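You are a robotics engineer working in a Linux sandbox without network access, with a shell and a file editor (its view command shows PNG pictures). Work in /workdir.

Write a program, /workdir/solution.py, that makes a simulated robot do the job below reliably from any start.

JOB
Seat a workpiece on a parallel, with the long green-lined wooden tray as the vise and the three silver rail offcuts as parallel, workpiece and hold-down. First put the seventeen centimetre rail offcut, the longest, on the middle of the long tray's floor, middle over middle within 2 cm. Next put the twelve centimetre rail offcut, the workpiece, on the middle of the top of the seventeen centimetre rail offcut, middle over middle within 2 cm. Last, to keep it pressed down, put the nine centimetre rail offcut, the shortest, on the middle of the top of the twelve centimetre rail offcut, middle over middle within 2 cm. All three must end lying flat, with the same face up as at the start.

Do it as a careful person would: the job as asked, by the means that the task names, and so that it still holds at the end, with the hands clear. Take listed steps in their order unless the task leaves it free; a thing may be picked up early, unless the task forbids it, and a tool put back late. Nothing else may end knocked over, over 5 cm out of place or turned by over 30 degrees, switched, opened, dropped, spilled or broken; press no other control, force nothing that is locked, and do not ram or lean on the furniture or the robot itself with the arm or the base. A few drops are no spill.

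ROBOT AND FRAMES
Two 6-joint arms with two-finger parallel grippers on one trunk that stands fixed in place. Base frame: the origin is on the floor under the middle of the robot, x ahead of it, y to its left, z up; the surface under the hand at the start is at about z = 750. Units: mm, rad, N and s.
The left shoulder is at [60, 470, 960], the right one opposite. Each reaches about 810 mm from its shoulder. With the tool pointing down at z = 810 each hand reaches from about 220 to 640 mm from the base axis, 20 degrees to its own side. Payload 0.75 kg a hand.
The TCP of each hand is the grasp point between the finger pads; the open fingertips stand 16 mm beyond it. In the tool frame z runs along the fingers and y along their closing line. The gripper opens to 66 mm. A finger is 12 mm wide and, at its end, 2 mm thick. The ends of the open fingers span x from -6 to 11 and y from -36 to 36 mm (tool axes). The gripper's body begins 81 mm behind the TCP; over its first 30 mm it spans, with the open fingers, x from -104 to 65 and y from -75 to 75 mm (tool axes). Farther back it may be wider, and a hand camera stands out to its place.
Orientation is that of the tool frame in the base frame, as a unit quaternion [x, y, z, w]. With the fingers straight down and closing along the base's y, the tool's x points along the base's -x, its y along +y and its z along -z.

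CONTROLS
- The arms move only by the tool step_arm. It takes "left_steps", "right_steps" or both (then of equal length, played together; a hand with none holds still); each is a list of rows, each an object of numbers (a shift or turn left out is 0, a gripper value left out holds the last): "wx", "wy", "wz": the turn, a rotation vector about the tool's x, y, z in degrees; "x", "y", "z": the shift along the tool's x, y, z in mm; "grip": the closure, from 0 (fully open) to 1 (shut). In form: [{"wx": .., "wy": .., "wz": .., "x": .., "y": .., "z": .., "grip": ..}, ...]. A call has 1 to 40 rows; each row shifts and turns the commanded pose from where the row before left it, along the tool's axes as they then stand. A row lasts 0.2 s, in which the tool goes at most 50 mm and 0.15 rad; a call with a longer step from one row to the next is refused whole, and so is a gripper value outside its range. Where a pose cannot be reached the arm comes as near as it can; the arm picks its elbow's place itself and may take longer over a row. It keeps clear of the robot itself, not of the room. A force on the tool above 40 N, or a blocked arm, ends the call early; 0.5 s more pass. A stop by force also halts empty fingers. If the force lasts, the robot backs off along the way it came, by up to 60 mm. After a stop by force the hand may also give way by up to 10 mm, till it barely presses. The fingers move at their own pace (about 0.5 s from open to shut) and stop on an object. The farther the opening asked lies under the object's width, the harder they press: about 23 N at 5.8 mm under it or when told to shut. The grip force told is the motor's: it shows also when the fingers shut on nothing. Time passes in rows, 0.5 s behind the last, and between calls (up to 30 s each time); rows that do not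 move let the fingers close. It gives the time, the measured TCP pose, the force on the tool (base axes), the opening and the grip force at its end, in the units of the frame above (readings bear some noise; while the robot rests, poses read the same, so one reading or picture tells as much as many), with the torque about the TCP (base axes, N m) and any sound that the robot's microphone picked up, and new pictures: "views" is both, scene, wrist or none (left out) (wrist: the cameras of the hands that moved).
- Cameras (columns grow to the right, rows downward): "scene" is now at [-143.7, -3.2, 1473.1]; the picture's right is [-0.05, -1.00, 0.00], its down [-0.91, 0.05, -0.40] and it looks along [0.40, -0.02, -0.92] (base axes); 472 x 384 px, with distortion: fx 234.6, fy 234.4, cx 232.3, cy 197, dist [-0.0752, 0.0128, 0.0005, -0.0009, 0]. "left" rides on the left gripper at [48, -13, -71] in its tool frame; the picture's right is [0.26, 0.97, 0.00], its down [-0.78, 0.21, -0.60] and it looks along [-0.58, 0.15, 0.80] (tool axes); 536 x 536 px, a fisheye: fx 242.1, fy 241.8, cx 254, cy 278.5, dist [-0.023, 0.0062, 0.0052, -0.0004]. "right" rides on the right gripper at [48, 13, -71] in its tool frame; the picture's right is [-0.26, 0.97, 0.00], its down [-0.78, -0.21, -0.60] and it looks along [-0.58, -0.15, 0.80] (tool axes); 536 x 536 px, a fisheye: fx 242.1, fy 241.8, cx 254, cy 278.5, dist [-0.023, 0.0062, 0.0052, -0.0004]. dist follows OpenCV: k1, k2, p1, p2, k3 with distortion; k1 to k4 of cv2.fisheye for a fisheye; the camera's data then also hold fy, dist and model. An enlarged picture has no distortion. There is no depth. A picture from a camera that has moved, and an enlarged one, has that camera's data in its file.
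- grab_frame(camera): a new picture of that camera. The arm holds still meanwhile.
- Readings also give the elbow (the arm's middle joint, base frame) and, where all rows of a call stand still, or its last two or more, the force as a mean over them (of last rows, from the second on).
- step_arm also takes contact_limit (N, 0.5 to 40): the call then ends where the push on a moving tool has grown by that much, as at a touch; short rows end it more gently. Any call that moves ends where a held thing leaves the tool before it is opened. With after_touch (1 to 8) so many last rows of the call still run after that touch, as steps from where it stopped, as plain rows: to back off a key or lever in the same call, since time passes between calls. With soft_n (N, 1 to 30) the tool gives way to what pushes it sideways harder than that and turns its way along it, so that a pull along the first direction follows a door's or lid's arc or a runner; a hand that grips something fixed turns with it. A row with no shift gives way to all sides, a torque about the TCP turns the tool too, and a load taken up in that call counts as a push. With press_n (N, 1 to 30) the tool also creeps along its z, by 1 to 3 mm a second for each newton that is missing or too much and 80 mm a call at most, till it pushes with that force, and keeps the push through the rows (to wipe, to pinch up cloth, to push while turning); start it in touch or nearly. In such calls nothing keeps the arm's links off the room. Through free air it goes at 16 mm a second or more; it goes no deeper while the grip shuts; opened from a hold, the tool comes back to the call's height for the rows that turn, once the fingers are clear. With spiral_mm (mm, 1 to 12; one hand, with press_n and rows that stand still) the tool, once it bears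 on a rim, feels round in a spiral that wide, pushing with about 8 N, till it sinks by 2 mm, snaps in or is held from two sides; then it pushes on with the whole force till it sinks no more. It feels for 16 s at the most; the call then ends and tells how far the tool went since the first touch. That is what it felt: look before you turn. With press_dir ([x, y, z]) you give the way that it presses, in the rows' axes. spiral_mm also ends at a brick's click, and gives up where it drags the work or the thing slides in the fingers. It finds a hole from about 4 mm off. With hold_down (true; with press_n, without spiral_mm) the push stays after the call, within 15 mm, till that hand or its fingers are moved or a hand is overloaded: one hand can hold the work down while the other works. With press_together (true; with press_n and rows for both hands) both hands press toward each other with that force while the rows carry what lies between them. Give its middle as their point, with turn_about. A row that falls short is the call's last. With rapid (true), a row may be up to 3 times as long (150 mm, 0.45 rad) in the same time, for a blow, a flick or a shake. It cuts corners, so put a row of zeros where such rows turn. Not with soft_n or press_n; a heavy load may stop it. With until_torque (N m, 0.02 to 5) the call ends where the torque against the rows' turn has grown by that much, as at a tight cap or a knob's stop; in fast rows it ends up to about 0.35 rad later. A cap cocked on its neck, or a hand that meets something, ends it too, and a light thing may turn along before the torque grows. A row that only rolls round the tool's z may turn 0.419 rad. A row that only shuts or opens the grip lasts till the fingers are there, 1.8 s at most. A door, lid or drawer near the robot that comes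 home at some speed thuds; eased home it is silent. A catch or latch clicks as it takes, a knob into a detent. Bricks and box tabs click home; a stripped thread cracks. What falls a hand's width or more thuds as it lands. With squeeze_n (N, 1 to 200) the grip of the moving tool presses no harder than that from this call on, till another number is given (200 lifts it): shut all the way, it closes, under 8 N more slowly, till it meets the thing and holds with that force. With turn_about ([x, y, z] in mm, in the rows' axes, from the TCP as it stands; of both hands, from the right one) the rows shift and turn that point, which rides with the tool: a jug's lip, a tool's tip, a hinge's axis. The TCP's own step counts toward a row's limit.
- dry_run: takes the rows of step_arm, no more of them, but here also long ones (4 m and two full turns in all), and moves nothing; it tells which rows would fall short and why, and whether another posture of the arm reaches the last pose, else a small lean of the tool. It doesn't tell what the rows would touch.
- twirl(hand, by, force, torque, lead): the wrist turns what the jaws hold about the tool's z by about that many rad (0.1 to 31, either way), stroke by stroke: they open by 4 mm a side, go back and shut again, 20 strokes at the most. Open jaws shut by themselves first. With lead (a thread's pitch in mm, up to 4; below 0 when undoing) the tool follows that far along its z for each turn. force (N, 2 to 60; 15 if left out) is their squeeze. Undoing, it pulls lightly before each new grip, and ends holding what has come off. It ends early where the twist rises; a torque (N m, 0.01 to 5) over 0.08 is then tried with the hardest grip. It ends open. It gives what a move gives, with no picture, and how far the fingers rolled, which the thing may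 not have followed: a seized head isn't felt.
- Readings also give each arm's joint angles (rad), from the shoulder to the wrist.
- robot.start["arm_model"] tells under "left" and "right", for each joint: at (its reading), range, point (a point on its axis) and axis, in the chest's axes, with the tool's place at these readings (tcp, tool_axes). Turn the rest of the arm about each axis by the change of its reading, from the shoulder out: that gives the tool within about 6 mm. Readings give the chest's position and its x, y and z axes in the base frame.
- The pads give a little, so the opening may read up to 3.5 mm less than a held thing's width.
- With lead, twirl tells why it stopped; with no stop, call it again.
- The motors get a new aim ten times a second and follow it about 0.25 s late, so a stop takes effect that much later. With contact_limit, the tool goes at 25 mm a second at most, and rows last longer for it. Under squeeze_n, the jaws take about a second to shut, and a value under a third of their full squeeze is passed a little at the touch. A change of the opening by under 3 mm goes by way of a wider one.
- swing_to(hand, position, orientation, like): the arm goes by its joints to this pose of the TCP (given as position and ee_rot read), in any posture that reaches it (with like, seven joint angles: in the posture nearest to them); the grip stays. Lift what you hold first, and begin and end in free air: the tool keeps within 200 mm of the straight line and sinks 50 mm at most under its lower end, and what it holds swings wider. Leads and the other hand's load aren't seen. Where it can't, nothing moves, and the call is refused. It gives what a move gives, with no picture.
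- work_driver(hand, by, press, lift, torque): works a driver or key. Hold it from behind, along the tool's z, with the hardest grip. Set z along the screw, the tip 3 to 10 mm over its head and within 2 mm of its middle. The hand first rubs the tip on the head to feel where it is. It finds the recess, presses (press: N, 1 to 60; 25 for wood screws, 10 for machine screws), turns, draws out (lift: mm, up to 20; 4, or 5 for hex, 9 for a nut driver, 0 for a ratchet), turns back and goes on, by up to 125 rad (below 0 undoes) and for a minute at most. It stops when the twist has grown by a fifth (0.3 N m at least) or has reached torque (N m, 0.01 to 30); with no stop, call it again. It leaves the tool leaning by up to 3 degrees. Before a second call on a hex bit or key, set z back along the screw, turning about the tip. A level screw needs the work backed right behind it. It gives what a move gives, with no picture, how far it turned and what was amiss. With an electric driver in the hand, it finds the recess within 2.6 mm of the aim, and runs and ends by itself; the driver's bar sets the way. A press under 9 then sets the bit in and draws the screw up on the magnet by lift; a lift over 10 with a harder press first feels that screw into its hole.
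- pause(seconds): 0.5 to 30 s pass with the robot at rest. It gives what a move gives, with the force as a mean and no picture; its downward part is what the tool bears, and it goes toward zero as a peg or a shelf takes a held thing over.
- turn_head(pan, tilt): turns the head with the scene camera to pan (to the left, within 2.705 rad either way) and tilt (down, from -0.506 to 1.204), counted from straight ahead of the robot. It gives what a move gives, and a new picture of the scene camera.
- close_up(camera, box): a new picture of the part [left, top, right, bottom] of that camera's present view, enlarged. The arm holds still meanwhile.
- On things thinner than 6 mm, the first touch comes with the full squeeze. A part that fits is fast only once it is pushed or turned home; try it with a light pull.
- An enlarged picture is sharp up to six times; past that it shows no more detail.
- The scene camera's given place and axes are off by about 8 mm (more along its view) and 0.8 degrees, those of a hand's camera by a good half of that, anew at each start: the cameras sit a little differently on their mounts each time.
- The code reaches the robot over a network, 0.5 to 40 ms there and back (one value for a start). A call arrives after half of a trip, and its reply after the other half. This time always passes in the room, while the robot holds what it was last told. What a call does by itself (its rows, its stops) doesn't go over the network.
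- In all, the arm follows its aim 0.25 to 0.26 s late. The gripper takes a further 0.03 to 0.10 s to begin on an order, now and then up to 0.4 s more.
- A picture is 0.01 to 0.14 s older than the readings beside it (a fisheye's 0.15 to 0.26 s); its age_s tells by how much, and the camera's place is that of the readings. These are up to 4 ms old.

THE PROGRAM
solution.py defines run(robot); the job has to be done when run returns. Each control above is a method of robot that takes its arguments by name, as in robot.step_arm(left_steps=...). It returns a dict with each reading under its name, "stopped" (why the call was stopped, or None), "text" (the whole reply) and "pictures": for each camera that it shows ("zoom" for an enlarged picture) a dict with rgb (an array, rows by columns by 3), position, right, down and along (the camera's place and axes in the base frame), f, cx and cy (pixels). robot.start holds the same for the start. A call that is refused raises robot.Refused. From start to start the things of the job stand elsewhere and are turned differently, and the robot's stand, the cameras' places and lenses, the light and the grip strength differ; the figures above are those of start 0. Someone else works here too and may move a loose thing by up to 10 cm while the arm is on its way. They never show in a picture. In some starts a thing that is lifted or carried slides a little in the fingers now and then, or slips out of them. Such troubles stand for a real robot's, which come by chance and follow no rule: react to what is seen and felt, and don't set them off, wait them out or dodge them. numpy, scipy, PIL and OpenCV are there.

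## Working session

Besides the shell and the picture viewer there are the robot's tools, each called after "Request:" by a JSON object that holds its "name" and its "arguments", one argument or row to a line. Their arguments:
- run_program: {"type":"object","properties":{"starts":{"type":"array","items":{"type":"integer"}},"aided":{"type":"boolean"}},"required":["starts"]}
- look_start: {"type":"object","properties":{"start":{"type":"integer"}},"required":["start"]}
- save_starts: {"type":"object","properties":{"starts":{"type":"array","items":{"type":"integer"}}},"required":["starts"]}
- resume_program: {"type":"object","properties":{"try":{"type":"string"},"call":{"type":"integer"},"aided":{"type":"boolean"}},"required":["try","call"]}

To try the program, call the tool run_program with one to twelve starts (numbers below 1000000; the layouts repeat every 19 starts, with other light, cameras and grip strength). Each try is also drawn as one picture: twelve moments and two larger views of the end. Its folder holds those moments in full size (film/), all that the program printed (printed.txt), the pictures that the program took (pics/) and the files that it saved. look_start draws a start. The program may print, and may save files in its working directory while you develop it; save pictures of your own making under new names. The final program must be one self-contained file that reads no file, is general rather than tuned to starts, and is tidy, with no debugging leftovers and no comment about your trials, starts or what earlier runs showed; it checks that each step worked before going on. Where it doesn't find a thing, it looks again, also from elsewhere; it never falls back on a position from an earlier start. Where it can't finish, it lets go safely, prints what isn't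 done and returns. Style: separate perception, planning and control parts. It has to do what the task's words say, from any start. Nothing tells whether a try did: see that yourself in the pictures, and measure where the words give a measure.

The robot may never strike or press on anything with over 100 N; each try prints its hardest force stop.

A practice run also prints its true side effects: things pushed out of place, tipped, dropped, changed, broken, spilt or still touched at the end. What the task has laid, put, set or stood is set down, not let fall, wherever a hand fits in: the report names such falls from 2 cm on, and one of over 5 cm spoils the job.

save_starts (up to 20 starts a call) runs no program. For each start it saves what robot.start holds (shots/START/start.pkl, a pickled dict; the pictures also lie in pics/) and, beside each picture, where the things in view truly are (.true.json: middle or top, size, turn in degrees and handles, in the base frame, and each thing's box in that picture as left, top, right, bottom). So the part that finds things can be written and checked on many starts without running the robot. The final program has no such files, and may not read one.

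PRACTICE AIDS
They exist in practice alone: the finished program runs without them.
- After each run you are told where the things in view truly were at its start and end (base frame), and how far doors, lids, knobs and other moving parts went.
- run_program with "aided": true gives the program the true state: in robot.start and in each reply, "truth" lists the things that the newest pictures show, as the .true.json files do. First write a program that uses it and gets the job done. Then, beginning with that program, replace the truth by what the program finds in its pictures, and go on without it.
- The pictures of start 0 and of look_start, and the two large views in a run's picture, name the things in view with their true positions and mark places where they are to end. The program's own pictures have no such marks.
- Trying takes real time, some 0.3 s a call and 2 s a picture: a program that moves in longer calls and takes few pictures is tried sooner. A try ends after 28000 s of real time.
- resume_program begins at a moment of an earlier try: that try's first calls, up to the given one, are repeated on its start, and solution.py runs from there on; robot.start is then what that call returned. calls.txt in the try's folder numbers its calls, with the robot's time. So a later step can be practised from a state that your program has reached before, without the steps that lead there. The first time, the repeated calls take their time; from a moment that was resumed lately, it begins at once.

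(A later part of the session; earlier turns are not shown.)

```bash
cd /workdir/dev; ls; cat build.sh; cat p0_head.py; cat p1_perc.py
```

```text
__pycache__
a.png
b.png
build.sh
cam.py
data.py
harness.py
lay.py
m0.png
m1.png
m2.png
m3.png
mont.py
p0_head.py
p1_perc.py
p2_plan.py
p3_ctrl.py
probe1.py
show.py
t1.py
t2.py
t3.py
t4.py
t5.py
t6.py
t7.py
v1.py
v2.py
v3.py
v4.py
#!/bin/bash
cd /workdir
cat dev/p0_head.py dev/p1_perc.py dev/p2_plan.py dev/p3_ctrl.py > solution.py
for extra in "$@"; do cat dev/$extra.py >> solution.py; done
python -m py_compile solution.py && wc -l solution.py
"""Seat a workpiece on a parallel: stack three rail offcuts in the middle of the long tray.

The head camera finds the tray and the rails roughly. The hand cameras then fit models of
them to the edges in their pictures and guide each grasp and each set-down.

Lengths are mm and angles rad. A pose is a 4x4 matrix. A rail's frame lies in its middle and
the tray's in the middle of its floor, each with x along its length and z up.
"""
from dataclasses import dataclass, replace
from itertools import product

import cv2
import numpy as np
from scipy.ndimage import gaussian_filter1d, maximum_filter1d
from scipy.optimize import least_squares
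from scipy.spatial.transform import Rotation

LENGTHS = (170, 120, 90)            # the rails, from the bottom of the stack up
SIDE = 25.0                         # a rail's width and height
HALF = SIDE / 2
SLOT = 3.6                          # half the width of the slot in each face of a rail
TABLE_Z = 750.0
FLOOR_Z = 755.0                     # the tray's floor
FLOOR_HALF = (117.0, 57.0)
TRAY_HALF = (125.0, 65.0)
RIM = 11.0                          # the rim's height over the floor
JAW_MAX = 66.0
DEG = np.pi / 180
FLIP = np.diag([-1.0, -1.0, 1.0, 1.0])   # a rail or the tray, end for end


class Trouble(Exception):
    """A step did not work; the text tells what was seen or felt."""


# ----------------------------------------------------------------------------- geometry

def make_pose(position=(0, 0, 0), turn=(0, 0, 0)):
    """The pose of a position and a rotation vector."""
    pose = np.eye(4)
    pose[:3, :3] = cv2.Rodrigues(np.array(turn, float))[0]
    pose[:3, 3] = position
    return pose


def level_pose(position, heading):
    return make_pose(position, (0, 0, heading))


def inverse(pose):
    result = np.eye(4)
    result[:3, :3] = pose[:3, :3].T
    result[:3, 3] = -pose[:3, :3].T @ pose[:3, 3]
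    return result


def carry(pose, points):
    """Points given in the frame of the pose, in the outer frame."""
    return np.asarray(points, float) @ pose[:3, :3].T + pose[:3, 3]


def raised(pose, height):
    return make_pose((0, 0, height)) @ pose


def heading_of(pose):
    return np.arctan2(pose[1, 0], pose[0, 0])


def tilt_of(pose):
    return np.arccos(np.clip(pose[2, 2], -1, 1))


def levelled(pose):
    return level_pose(pose[:3, 3], heading_of(pose))


def aligned(pose, other):
    """The pose or its end-for-end twin, whichever points more like the other pose."""
    return pose if pose[:3, 0] @ other[:3, 0] >= 0 else pose @ FLIP


def turn_between(start, goal):
    """The rotation vector, in the outer frame, that turns start into goal."""
    return Rotation.from_matrix(goal[:3, :3] @ start[:3, :3].T).as_rotvec()


def distance(one, other):
    """The horizontal distance of two poses."""
    return float(np.hypot(*(one[:2, 3] - other[:2, 3])))


def straight_path(start, goal, step, turn_step):
    """Evenly spaced poses after start, up to and with goal."""
    shift, turn = goal[:3, 3] - start[:3, 3], turn_between(start, goal)
    count = max(1, int(np.ceil(max(np.linalg.norm(shift) / step,
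                                   np.linalg.norm(turn) / turn_step))))
    path = []
    for part in np.arange(1, count + 1) / count:
        pose = make_pose(turn=turn * part) @ start
        pose[:3, 3] = start[:3, 3] + shift * part
        path.append(pose)
    return path


def grid(*axes):
    """All combinations of the values, one in each row."""
    return np.array(list(product(*axes)), float)


# --------------------------------------------------------------------------- perception

# Outline of a fingertip as the hand camera sees it: tool x, distance behind the pad, tool z.
FINGER_OUTLINE = np.array([(-5.6, 0, -8.0), (-1.3, 0, 16.0), (8.0, 0, 16.0),
                           (8.0, 2.8, 16.0), (13.3, 11.8, -8.0)])
FISHEYE_RADIUS = 262                # px; a hand camera's picture is dark beyond
FAINTEST_EDGE = 0.05                # step in log brightness that still counts as an edge
BARE_SLOPE = 0.025                  # log brightness per mm; grain and gloss stay below it

# How a rail may have shifted and turned since it was last seen, lying or in the fingers.
LYING_PLAY = grid(np.linspace(-10, 10, 9), np.linspace(-7, 7, 15), np.linspace(-9, 9, 7),
                  [0], [0], np.linspace(-3, 3, 3) * DEG)
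HELD_PLAY = grid(np.linspace(-20, 20, 17), [-1, 0, 1], np.linspace(-10, 10, 7),
                 [0], np.linspace(-15, 15, 11) * DEG, [0])


def sample(image, pixels):
    """The image's values at these pixels, which may come in any shape."""
    flat = pixels.reshape(-1, 2).astype(np.float32)
    padded = np.resize(flat, (-(-len(flat) // 1024), 1024, 2))
    values = cv2.remap(image, padded, None, cv2.INTER_LINEAR, borderMode=cv2.BORDER_REPLICATE)
    return values.ravel()[:len(flat)].reshape(pixels.shape[:-1])


class View:
    """A picture with its lens and its camera's pose."""

    def __init__(self, picture):
        axes = np.column_stack([picture["right"], picture["down"], picture["along"]])
        self.pose = make_pose(picture["position"], Rotation.from_matrix(axes).as_rotvec())
        self.focal = np.array([picture["f"], picture.get("fy", picture["f"])])
        self.centre = np.array([picture["cx"], picture["cy"]])
        self.fisheye = picture.get("model") == "fisheye"
        self.dist = np.array(picture.get("dist", np.zeros(5)), float)
        colours = cv2.GaussianBlur(np.asarray(picture["rgb"], np.float32), (0, 0), 0.9)
        self.red, self.green, self.blue = cv2.split(np.log(colours + 12))
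        self.light = np.log(colours.min(axis=2) + 12)      # silver outshines any colour here
        self.clear = np.zeros_like(self.light)      # 1 where nothing hides the table
        self.clear[2:-2, 2:-2] = 1
        if self.fisheye:
            rows, columns = np.indices(self.light.shape)
            outside = np.hypot(columns - self.centre[0], rows - self.centre[1]) > FISHEYE_RADIUS
            self.clear[outside] = 0

    def project(self, points):
        """The pixels of points in the base frame."""
        local = (np.asarray(points, float) - self.pose[:3, 3]) @ self.pose[:3, :3]
        if self.fisheye:
            radius = np.hypot(local[..., 0], local[..., 1]) + 1e-9
            angle = np.arctan2(radius, local[..., 2])
            flat = local[..., :2] * (angle * self._stretch(angle) / radius)[..., None]
        else:
            flat = local[..., :2] / np.maximum(local[..., 2:], 1.0)
            square = (flat ** 2).sum(axis=-1, keepdims=True)
            flat = flat * (1 + self.dist[0] * square + self.dist[1] * square ** 2)
        return flat * self.focal + self.centre

    def _stretch(self, angle):
        return np.polyval([*self.dist[3::-1], 1], np.minimum(angle, 1.3) ** 2)

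    def sees(self, pixels):
        return sample(self.clear, pixels) > 0.99

    def hide(self, corners):
        """Marks the convex body with these corners as standing in the way of the view."""
        share = np.linspace(0, 1, 8)[:, None, None, None]
        pixels = self.project(share * corners[:, None] + (1 - share) * corners[None])
        hull = cv2.convexHull(pixels.reshape(-1, 2).astype(np.int32))
        cv2.fillConvexPoly(self.clear, hull, 0)
        cv2.polylines(self.clear, [hull], True, 0, 5)

    def plan_pixels(self, frame, xs, ys):
        """The pixels of a grid in the frame's xy plane, with x down the rows."""
        x, y = np.meshgrid(xs, ys, indexing="ij")
        return self.project(carry(frame, np.stack([x, y, np.zeros_like(x)], axis=-1)))


@dataclass
class Edges:
    """Points on a thing's straight edges, in its own frame."""
    points: np.ndarray
    along: np.ndarray
    rising: np.ndarray              # across the edge, toward its side of higher values
    group: np.ndarray

    @staticmethod
    def of(lines, spacing):
        """Samples lines given as (start, end, rising, group)."""
        rows = []
        for start, end, rising, group in lines:
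            start, end = np.array(start, float), np.array(end, float)
            length = np.linalg.norm(end - start)
            count = max(4, int(length / spacing))
            rows += [(start + (end - start) * (i + 0.5) / count, (end - start) / length,
                      rising, group) for i in range(count)]
        return Edges(*map(np.array, zip(*rows)))

    def in_view(self, view, pose):
        """Each point's pixel, its edge's normal in the picture, and pixels per mm across it."""
        pixels = view.project(carry(pose, self.points))
        tangent = view.project(carry(pose, self.points + self.along)) - pixels
        normal = tangent[:, ::-1] * (1, -1) / np.linalg.norm(tangent, axis=1, keepdims=True)
        scale = ((view.project(carry(pose, self.points + self.rising)) - pixels) * normal).sum(1)
        return pixels, normal * np.sign(scale)[:, None], np.abs(scale)


@dataclass
class Fit:
    pose: np.ndarray
    support: dict                   # per group of edges, the share of points borne out
    shown: dict                     # per group of edges, the share of points in view


def rail_edges(length):
    """The borders of the two bright bands on top of a rail."""
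    end = length / 2
    lines = []
    for side in (-1, 1):
        for y, rising, group in ((HALF, -1, "side"), (SLOT, 1, "slot")):
            lines.append(((2 - end, side * y, HALF), (end - 2, side * y, HALF),
                          (0, side * rising, 0), group))
        for x, group in ((-end, "back"), (end, "front")):
            lines.append(((x, side * (SLOT + 1), HALF), (x, side * (HALF - 1), HALF),
                          (-np.sign(x), 0, 0), group))
    return Edges.of(lines, 4.0)


def tray_edges(eye):
    """The border of the green as seen from eye (tray frame): a wall's foot, or the rim's top."""
    lines = []
    for axis, side in product((0, 1), (-1, 1)):
        outward, along = np.eye(3)[axis] * side, np.eye(3)[1 - axis]
        middle = outward * FLOOR_HALF[axis]
        if eye @ outward > FLOOR_HALF[axis]:
            middle[2] = RIM - 1
        reach = along * (FLOOR_HALF[1 - axis] - 8)
        lines.append((middle - reach, middle + reach, -outward, ("end", "side")[axis]))
    return Edges.of(lines, 3.0)


def finger_outline(width, side):
    x, behind, z = FINGER_OUTLINE.T
    return np.column_stack([x, side * (width / 2 + behind), z])


def finger_edges(width):
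    lines = []
    for side in (-1, 1):
        heel, far, near, outer, back = finger_outline(width, side)
        lines += [(heel, far, (-1, 0, 0), side), (far, near, (0, -side, 0), side),
                  (outer, back, (1, 0, 0), side)]
    return Edges.of(lines, 1.2)


def hide_fingers(view, tool, width):
    for side in (-1, 1):
        heel, far, near, outer, back = finger_outline(width, side)
        roots = [far + 3 * (heel - far), outer + 3 * (back - outer) + (8, 0, 0)]
        view.hide(carry(tool, [far, near, outer, *roots]))


def hide_rail(view, rail, length):
    view.hide(carry(rail, grid((-length / 2, length / 2), (-HALF, HALF), (-HALF, HALF))))


def nearest_edges(image, pixels, normal, reach):
    """How far along its normal (px) each pixel's edge lies, and how strong it is there."""
    steps = np.arange(-reach.max() - 1.5, reach.max() + 1.6, 0.5)
    line = pixels[:, None] + normal[:, None] * steps[:, None]
    beside = (normal[:, ::-1] * (1.2, -1.2))[:, None]
    profile = sum(sample(image, line + k * beside) for k in (-1, 0, 1)) / 3
    rise, steps = profile[:, 4:] - profile[:, :-4], steps[2:-2]
    weight = np.clip(1 - 0.5 * (steps / reach[:, None]) ** 2, 0, 1)
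    weight[np.abs(steps) > reach[:, None]] = 0
    peak = (rise[:, 1:-1] >= rise[:, :-2]) & (rise[:, 1:-1] > rise[:, 2:])
    merit = (np.sqrt(np.maximum(rise, 0)) * weight)[:, 1:-1] * peak
    rows, best = np.arange(len(pixels)), merit.argmax(axis=1)
    before, at, after = (rise[rows, best + k] for k in range(3))
    fraction = np.clip(0.5 * (after - before) / np.maximum(2 * at - before - after, 1e-6), -1, 1)
    return steps[best + 1] + 0.5 * fraction, np.where(merit[rows, best] > 0, at, 0)


def fit_edges(view, image, edges, guess, spread, reaches):
    """Moves a model from its guessed pose onto the edges of the image.

    spread tells how far the guess may be off along and about the model's own axes, reaches
    how far (mm) from the model edges are sought in each round.
    """
    spread, state, pose = np.array(spread, float), np.zeros(6), guess

    def pose_at(values):
        return guess @ make_pose(*np.split(values * spread, 2))

    def misfit(values):
        off = ((view.project(carry(pose_at(values), edges.points[used])) - aim) * across).sum(1)
        return np.concatenate([off * np.sqrt(weight), values * 1.5])

    for reach in reaches:
        pixels, normal, scale = edges.in_view(view, pose)
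        span = np.clip(reach * scale, 2.0, 30.0)
        offset, strength = nearest_edges(image, pixels, normal, span)
        used = view.sees(pixels) & (strength > FAINTEST_EDGE)
        if used.sum() < 12:
            break
        aim, across = (pixels + normal * offset[:, None])[used], normal[used]
        weight = np.ones(used.sum())
        for _ in range(3):
            state = least_squares(misfit, state, method="lm", max_nfev=30).x
            off = misfit(state)[:-6] / np.sqrt(weight)
            weight = 1 / (1 + (off / (0.3 * span[used])) ** 2) ** 2
        pose = pose_at(state)
    pixels, normal, scale = edges.in_view(view, pose)
    offset, strength = nearest_edges(image, pixels, normal, np.clip(1.5 * scale, 2.5, 30.0))
    shown = view.sees(pixels)
    good = shown & (strength > FAINTEST_EDGE) & (np.abs(offset) < np.maximum(1.2, 0.8 * scale))
    groups = {name: edges.group == name for name in set(edges.group.tolist())}
    return Fit(pose, {name: good[of].sum() / max(shown[of].sum(), 1) for name, of in groups.items()},
               {name: shown[of].mean() for name, of in groups.items()})


def best_match(view, edges, poses):
    """Of many poses, the one that puts the model's edges on the clearest steps in brightness."""
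    smooth = cv2.GaussianBlur(view.light, (0, 0), 1.5)
    sizes = {name: (edges.group == name).sum() for name in set(edges.group.tolist())}
    weight = np.array([sizes[name] ** -0.5 for name in edges.group.tolist()])
    normal = edges.in_view(view, poses[len(poses) // 2])[1]
    pixels = view.project(np.einsum("kij,nj->kni", poses[:, :3, :3], edges.points)
                          + poses[:, None, :3, 3])
    rise = sample(smooth, pixels + 2 * normal) - sample(smooth, pixels - 2 * normal)
    return poses[((np.tanh(rise / 0.2) * view.sees(pixels)) @ weight).argmax()]


def see_fingers(view, tool, width):
    """The tool's pose that puts the fingertips where the picture shows them, or None."""
    edges = finger_edges(width)
    shifts = grid(np.arange(-12, 12.1), np.arange(-10, 10.1), np.arange(-10, 12.1, 2))
    guess = best_match(view, edges, np.array([tool @ make_pose(shift) for shift in shifts]))
    fit = fit_edges(view, view.light, edges, guess, (4, 4, 4, *[0.3 * DEG] * 3), (2, 1.5, 1))
    return fit.pose if min(fit.support.values()) > 0.6 else None


def guess_tray(view, middle, reach):
    """The level pose for which most green-to-wood borders around middle vote."""
    step = 2.0
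    ticks = np.arange(-reach, reach + step, step)
    pixels = view.plan_pixels(make_pose((*middle, FLOOR_Z)), ticks, ticks)
    greenness = np.minimum(view.green - view.red, view.green - view.blue)
    green = cv2.GaussianBlur((sample(greenness, pixels) > 0.17).astype(np.float32), (0, 0), 1.5)
    wood = (sample(view.red - view.blue, pixels) > 0.2) & view.sees(pixels)
    slope = np.stack(np.gradient(green), axis=-1)
    border = (np.abs(green - 0.5) < 0.2) & (cv2.dilate(wood.astype(np.uint8), np.ones((5, 5))) > 0)
    points = ticks[np.argwhere(border)]
    inward = slope[border] / (np.linalg.norm(slope[border], axis=1, keepdims=True) + 1e-9)
    best, best_votes = None, 60
    for heading in np.arange(0, np.pi, 1.5 * DEG):
        axes = level_pose((0, 0, 0), heading)[:2, :2]
        local, facing = points @ axes, inward @ axes
        place, votes, among = np.zeros(2), 0, np.ones(len(points), bool)
        for axis in (1, 0):
            voters = among & (np.abs(facing[:, axis]) > 0.96)
            asked = local[voters, axis] + np.sign(facing[voters, axis]) * FLOOR_HALF[axis]
            tally = np.histogram(asked, np.append(ticks, ticks[-1] + step) - step / 2)[0]
            tally = gaussian_filter1d(tally.astype(float), 2.5) * 2.5 * np.sqrt(2 * np.pi)
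            place[axis], votes = ticks[tally.argmax()], votes + tally.max()
            among = np.abs(local[:, axis] - place[axis]) < FLOOR_HALF[axis]
        if votes > best_votes:
            best, best_votes = level_pose((*(middle + axes @ place), FLOOR_Z), heading), votes
    return best


def fit_tray(view, guess, slack, reaches):
    """The tray's pose near the guess, or None. slack: how far height and tilt may be off."""
    edges = tray_edges(carry(inverse(guess), view.pose[:3, 3]))
    fit = fit_edges(view, view.green - view.red, edges, guess,
                    (30, 30, slack[0], slack[1], slack[1], 10 * DEG), reaches)
    support, shown = fit.support, fit.shown
    enough = support["side"] > 0.6 and shown["side"] > 0.2 and support["end"] * shown["end"] > 0.06
    return fit.pose if enough else None


def find_tray(view, middle, reach, slack):
    guess = guess_tray(view, np.array(middle, float), reach)
    return None if guess is None else fit_tray(view, guess, slack, (15, 10, 6, 3, 2))


def stripe_evidence(plan):
    """Per cell of a plan (1 mm cells), how much the row around it looks like a rail's top."""
    rise = np.tanh(gaussian_filter1d(plan, 1.0, axis=1, order=1) / 0.05)
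    up, down = maximum_filter1d(rise, 3, axis=1), maximum_filter1d(-rise, 3, axis=1)
    outer = np.minimum(np.roll(up, 12, axis=1), np.roll(down, -12, axis=1))
    slot = np.minimum(np.roll(down, 3, axis=1), np.roll(up, -3, axis=1))
    return 0.55 * outer + 0.45 * slot


def stripe_candidates(view, middle, z, reach, most=8):
    """Level poses, in the plane at height z, of places that look like part of a rail's top."""
    ticks = np.arange(-reach, reach + 1.0)
    pixels = view.plan_pixels(make_pose((*middle, z)), ticks, ticks)
    colour = np.ptp([view.red, view.green, view.blue], axis=0)
    grey = cv2.blur((view.sees(pixels) & (sample(colour, pixels) < 0.4)).astype(np.float32), (15, 15))
    plan, size = np.dstack([sample(view.light, pixels), grey]), int(2.83 * reach) | 1
    found = []
    for heading in np.arange(0, np.pi, 4 * DEG):
        axes = level_pose((0, 0, 0), heading)[:2, :2]
        back = np.column_stack([axes[::-1, ::-1], reach - axes[::-1].sum(axis=1) * (size // 2)])
        turned = cv2.warpAffine(plan, back, (size, size), flags=cv2.INTER_LINEAR | cv2.WARP_INVERSE_MAP)
        merit = stripe_evidence(cv2.blur(turned[..., 0], (1, 9))) * (turned[..., 1] > 0.8)
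        merit = cv2.blur(merit, (1, 70))
        for cell in np.argwhere((merit > 0.5) & (merit == cv2.dilate(merit, np.ones((41, 9))))):
            place = middle + axes @ (cell - size // 2)
            found.append((merit[tuple(cell)], level_pose((*place, z), heading)))
    kept = []
    for _, pose in sorted(found, key=lambda entry: -entry[0]):
        offsets = (np.abs(carry(inverse(other), pose[:3, 3])) for other in kept)
        if len(kept) < most and not any(x < 45 and y < 6 for x, y, _ in offsets):
            kept.append(pose)
    return kept


def slide_to_ends(view, stripe, length, scales):
    """The pose of a rail of this length on a stripe; it may look smaller or larger by scales."""
    best, best_merit = None, -np.inf
    xs, ys = np.arange(-220, 221.0), np.arange(-18, 19.0)
    bands = (np.abs(ys) > SLOT + 1) & (np.abs(ys) < HALF - 1)
    for turn in np.arange(-4, 4.1, 1.0) * DEG:
        frame = stripe @ level_pose((0, 0, 0), turn)
        plan = sample(view.light, view.plan_pixels(frame, xs, ys))
        total = np.cumsum(stripe_evidence(cv2.blur(plan, (1, 3)))[:, len(ys) // 2])
        rise = np.tanh(gaussian_filter1d(plan[:, bands].mean(axis=1), 1.2, order=1) / 0.08)
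        for span in sorted({round(length * scale) for scale in scales}):
            first = np.arange(len(xs) // 2 - span, len(xs) // 2)
            last = first + span
            beyond = total[first - 3] - total[first - 18] + total[last + 18] - total[last + 3]
            merit = (2 * (total[last] - total[first]) / span - beyond / 30
                     + 0.5 * (rise[first] - rise[last]))
            if merit.max() > best_merit:
                best_merit, best = merit.max(), frame.copy()
                top = carry(frame, (xs[first[merit.argmax()]] + span / 2, 0, 0))
                eye = view.pose[:3, 3]
                best[:3, 3] = eye + (top - eye) * length / span - (0, 0, HALF)
    return best


def fit_rail(view, guess, length, slack, reaches=(4, 3, 2, 1.5)):
    """Fits a rail near the guess. slack: how far its height and its pitch may be off."""
    return fit_edges(view, view.light, rail_edges(length), guess,
                     (20, 20, slack[0], 0.1 * DEG, slack[1], 10 * DEG), reaches)


def rail_merit(fit, ends):
    """From 0 to 1, how well the picture bears out a rail and so many of its ends."""
    tips = sorted((fit.support[end] * (fit.shown[end] > 0.4) for end in ("back", "front")),
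                  reverse=True)[:ends]
    if fit.shown["side"] < 0.2 or fit.support["side"] < 0.5 or min(tips) < 0.5:
        return 0.0
    return 0.45 * fit.support["side"] + 0.3 * fit.support["slot"] + 0.25 * np.mean(tips)


def find_rails(view, middle, reach, tops, lengths):
    """The poses, by length, of the rails around middle whose top lies near one of tops."""
    scales = np.arange(0.88, 1.13, 0.04) if view.fisheye else np.arange(0.96, 1.09, 0.03)
    slack = (8, 6 * DEG) if view.fisheye else (8, 0.5 * DEG)
    candidates = []
    for top in tops:
        for stripe, length in product(stripe_candidates(view, np.array(middle), top, reach), lengths):
            fit = fit_rail(view, slide_to_ends(view, stripe, length, scales), length, slack)
            candidates.append((rail_merit(fit, ends=2), length, fit.pose))
    found = {}
    for merit, length, pose in sorted(candidates, key=lambda entry: -entry[0]):
        if merit > 0.88 and pose[2, 3] > TABLE_Z - 25:
            found.setdefault(length, pose)
    return found


def track_rail(view, guess, length, play):
    """The pose of a rail that is within play (shifts and turns) of the guess, or None."""
    poses = np.array([guess @ make_pose(offset[:3], offset[3:]) for offset in play])
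    fit = fit_rail(view, best_match(view, rail_edges(length), poses), length, (8, 6 * DEG),
                   (3, 2, 1.5))
    return fit.pose if rail_merit(fit, ends=1) > 0.7 else None


def is_bare(view, frame, half_length, half_width):
    """Whether no edge of anything crosses this rectangle of the frame's xy plane."""
    pixels = view.plan_pixels(frame, np.arange(-half_length, half_length + 1.0),
                              np.arange(-half_width, half_width + 1.0))
    steepest = max(np.hypot(*np.gradient(cv2.GaussianBlur(sample(channel, pixels), (0, 0), 2))).max()
                   for channel in (view.red, view.green, view.blue))
    return view.sees(pixels).all() and steepest < BARE_SLOPE
```

```bash
cd /workdir/dev; cat p2_plan.py
```

```text
# ----------------------------------------------------------------------------- planning

PAD = np.array([3.0, 0.0, 6.0])     # the middle of the pads' contact, in the tool frame
DOWN = np.diag([-1.0, 1.0, -1.0, 1.0])   # fingers down, camera looking ahead along x
ELBOW, WRIST = 2, 4                 # places in the list of an arm's six joints
LOOK_HEIGHT = 120.0                 # over the grasp, for the first look at a rail
CARRY_GAP = 17.0                    # between a carried rail and the top of the stack
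LOWEST_CARRY = TABLE_Z + 42 + HALF  # clears the small things on the table
SIDESTEP = 50.0                     # from here, beside its seat, a held rail leaves the stack in view
SPOT_GAP = 40.0                     # from the tray's wall to a rail that is laid aside


class Chain:
    """An arm's kinematics, from the model that the robot gives."""

    def __init__(self, model, chest):
        self.live = [i for i, axis in enumerate(model["axis"]) if any(axis)]
        axes = np.array(model["axis"])[self.live] @ chest[:3, :3].T
        self.axes = axes / np.linalg.norm(axes, axis=1, keepdims=True)
        self.points = carry(chest, np.array(model["point"])[self.live])
        self.rest = np.array(model["at"])[self.live]
        self.low, self.high = np.array(model["range"])[self.live].T
        turn = Rotation.from_matrix(np.array(model["tool_axes"]).T).as_rotvec()
        self.tool = chest @ make_pose(model["tcp"], turn)
        self.shoulder = self.points[1]
        self.wrist = carry(inverse(self.tool), self.points[WRIST])
        self.span = np.linalg.norm(np.diff(self.points[[1, ELBOW, WRIST]], axis=0), axis=1).sum()

    def _links(self, joints):
        links = [np.eye(4)]
        for axis, point, angle in zip(self.axes, self.points, joints - self.rest):
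            step = make_pose(turn=axis * angle)
            step[:3, 3] = point - step[:3, :3] @ point
            links.append(links[-1] @ step)
        return np.array(links[1:])

    def pose(self, joints):
        return self._links(joints)[-1] @ self.tool

    def solve(self, pose, seed):
        """The joint angles near seed that give this pose, or None."""
        if np.linalg.norm(carry(pose, self.wrist) - self.shoulder) > self.span:
            return None
        joints = np.array(seed, float)
        for _ in range(30):
            links = self._links(joints)
            now = links[-1] @ self.tool
            error = np.concatenate([pose[:3, 3] - now[:3, 3], 200 * turn_between(now, pose)])
            if np.abs(error).max() < 0.02:
                return (joints + np.pi) % (2 * np.pi) - np.pi
            axes = np.einsum("kij,kj->ki", links[:, :3, :3], self.axes)
            points = np.einsum("kij,kj->ki", links[:, :3, :3], self.points) + links[:, :3, 3]
            jacobian = np.hstack([np.cross(axes, now[:3, 3] - points), 200 * axes]).T
            step = np.linalg.lstsq(jacobian, error, rcond=1e-4)[0]
            joints += step * min(1, 0.4 / np.abs(step[:-1]).max(initial=1e-9))
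        return None

    def allows(self, joints, room):
        """Whether the joints keep this room to their stops and from being stretched out."""
        return (joints is not None and min(joints[ELBOW], joints[WRIST]) > 5 * room
                and (joints > self.low + room).all() and (joints < self.high - room).all())


@dataclass
class Plan:
    """How one arm takes a rail from start to goal. The hand faces along the rail's x."""
    arm: "Arm"
    start: np.ndarray
    goal: np.ndarray
    pitch: float                    # the fingers point ahead by this much, to reach farther
    lean: float = 0.0               # and aside, while gripping, to keep off the robot's deck

    def grasp(self, height=0.0):
        """The hand's pose this far back from gripping the rail's middle."""
        back = 2.5 + height + 20 * np.tan(abs(self.lean))
        return (self.start @ make_pose(turn=(self.lean, 0, 0))
                @ make_pose((0, 0, back), (0, -self.pitch, 0)) @ DOWN @ make_pose(-PAD))

    def held(self):
        """The rail's pose in the hand, once the pads have squared it."""
        return inverse(make_pose((0, 0, 2.5), (0, -self.pitch, 0)) @ DOWN @ make_pose(-PAD))

    def route(self):
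        """The hand's poses on the way, from the first look to the set-down."""
        hand = inverse(self.held())
        lifted, arrived = (at_height(pose, carry_height(self.goal)) for pose in (self.start, self.goal))
        carried = [lifted, *straight_path(lifted, arrived, 150, 0.8), self.goal]
        return [self.grasp(LOOK_HEIGHT), self.grasp(), *(pose @ hand for pose in carried)]

    def strain(self):
        """How awkward the arm's postures are on the route; inf if it cannot take them."""
        postures = []
        for hand in self.route():
            postures.append(self.arm.posture(hand, postures[-1] if postures else None, room=0.095))
            if postures[-1] is None:
                return np.inf
        postures = np.array(postures)
        if np.abs(np.diff(postures, axis=0)).max() > np.pi:
            return np.inf
        return 0.3 * np.abs(postures[:, -1]).max() + 1 / postures[:, ELBOW].min()


def at_height(pose, z):
    return level_pose((*pose[:2, 3], z), heading_of(pose))


def carry_height(goal):
    return max(LOWEST_CARRY, goal[2, 3] + CARRY_GAP)


def beside(goal):
    """The place at carrying height next to the goal, on the robot's side."""
    side = -np.sign(goal[0, 1]) * SIDESTEP
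    return at_height(goal @ make_pose((0, side, 0)), carry_height(goal))


def vantage(shoulder, point, z):
    """A hand pose within easy reach from which the hand's camera sees this point well."""
    way = np.asarray(point) - shoulder[:2]
    place = shoulder[:2] + way * min(1, 530 / np.linalg.norm(way))
    return level_pose((*place, z), np.arctan2(way[1], way[0])) @ DOWN


def plan_transfer(arms, start, goal, steepest, is_clear):
    """The most upright way to take a rail from start to goal, or None."""
    for pitch in np.arange(0, steepest + DEG, 5 * DEG):
        plans = [Plan(arm, first, last, pitch) for arm, first, last
                 in product(arms, (start, start @ FLIP), (goal, goal @ FLIP))]
        plans = sorted((plan for plan in plans if plan.strain() < np.inf), key=Plan.strain)
        plans += [replace(plan, lean=-np.sign(plan.start[0, 1]) * lean * DEG)
                  for lean in (10, 15, 20, 25, 30) for plan in plans[:2]]
        for plan in plans:
            if plan.strain() < np.inf and is_clear(plan):
                return plan
    return None


def plan_relay(arms, start, spots, goal, steepest, is_clear):
    """A way to a free spot from which some arm can take the rail on to the goal, or None."""
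    plans = [plan_transfer(arms, start, spot, steepest, is_clear) for spot in spots
             if plan_transfer(arms, spot, goal, steepest, lambda plan: True)]
    return min(filter(None, plans), key=lambda plan: plan.pitch + abs(plan.lean), default=None)


def spots_around_tray():
    """Poses in the tray's frame where a rail might be laid on the table, next to a wall."""
    spots = []
    for quarter, side in product((0, 1), (0, 2)):
        wall = level_pose((0, 0, TABLE_Z + HALF - FLOOR_Z), (quarter + side) * np.pi / 2)
        slides = np.arange(-90, 91, 30) if quarter == 0 else (-30, 0, 30)
        spots += [wall @ make_pose((x, TRAY_HALF[1 - quarter] + SPOT_GAP, 0)) for x in slides]
    return spots


def is_seated(rail, seat):
    """Whether a rail lies flat on its seat, well within the job's 2 cm and safe from tipping."""
    along, across, up = np.abs(carry(inverse(seat), rail[:3, 3]))
    return along < 10 and across < 5 and up < 7 and tilt_of(rail) < 6 * DEG


def resting(rail):
    """A measured rail, taken as level unless it clearly lies aslant."""
    return levelled(rail) if tilt_of(rail) < 6 * DEG else rail


def misalignment(rail, seat):
    """How far (mm) a rail over its seat is off across it, or in the lie of its ends."""
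    local = inverse(seat) @ rail
    return max(abs(local[0, 3]) / 2, abs(local[1, 3]), 40 * abs(local[1, 0]), 40 * abs(local[2, 0]))
```

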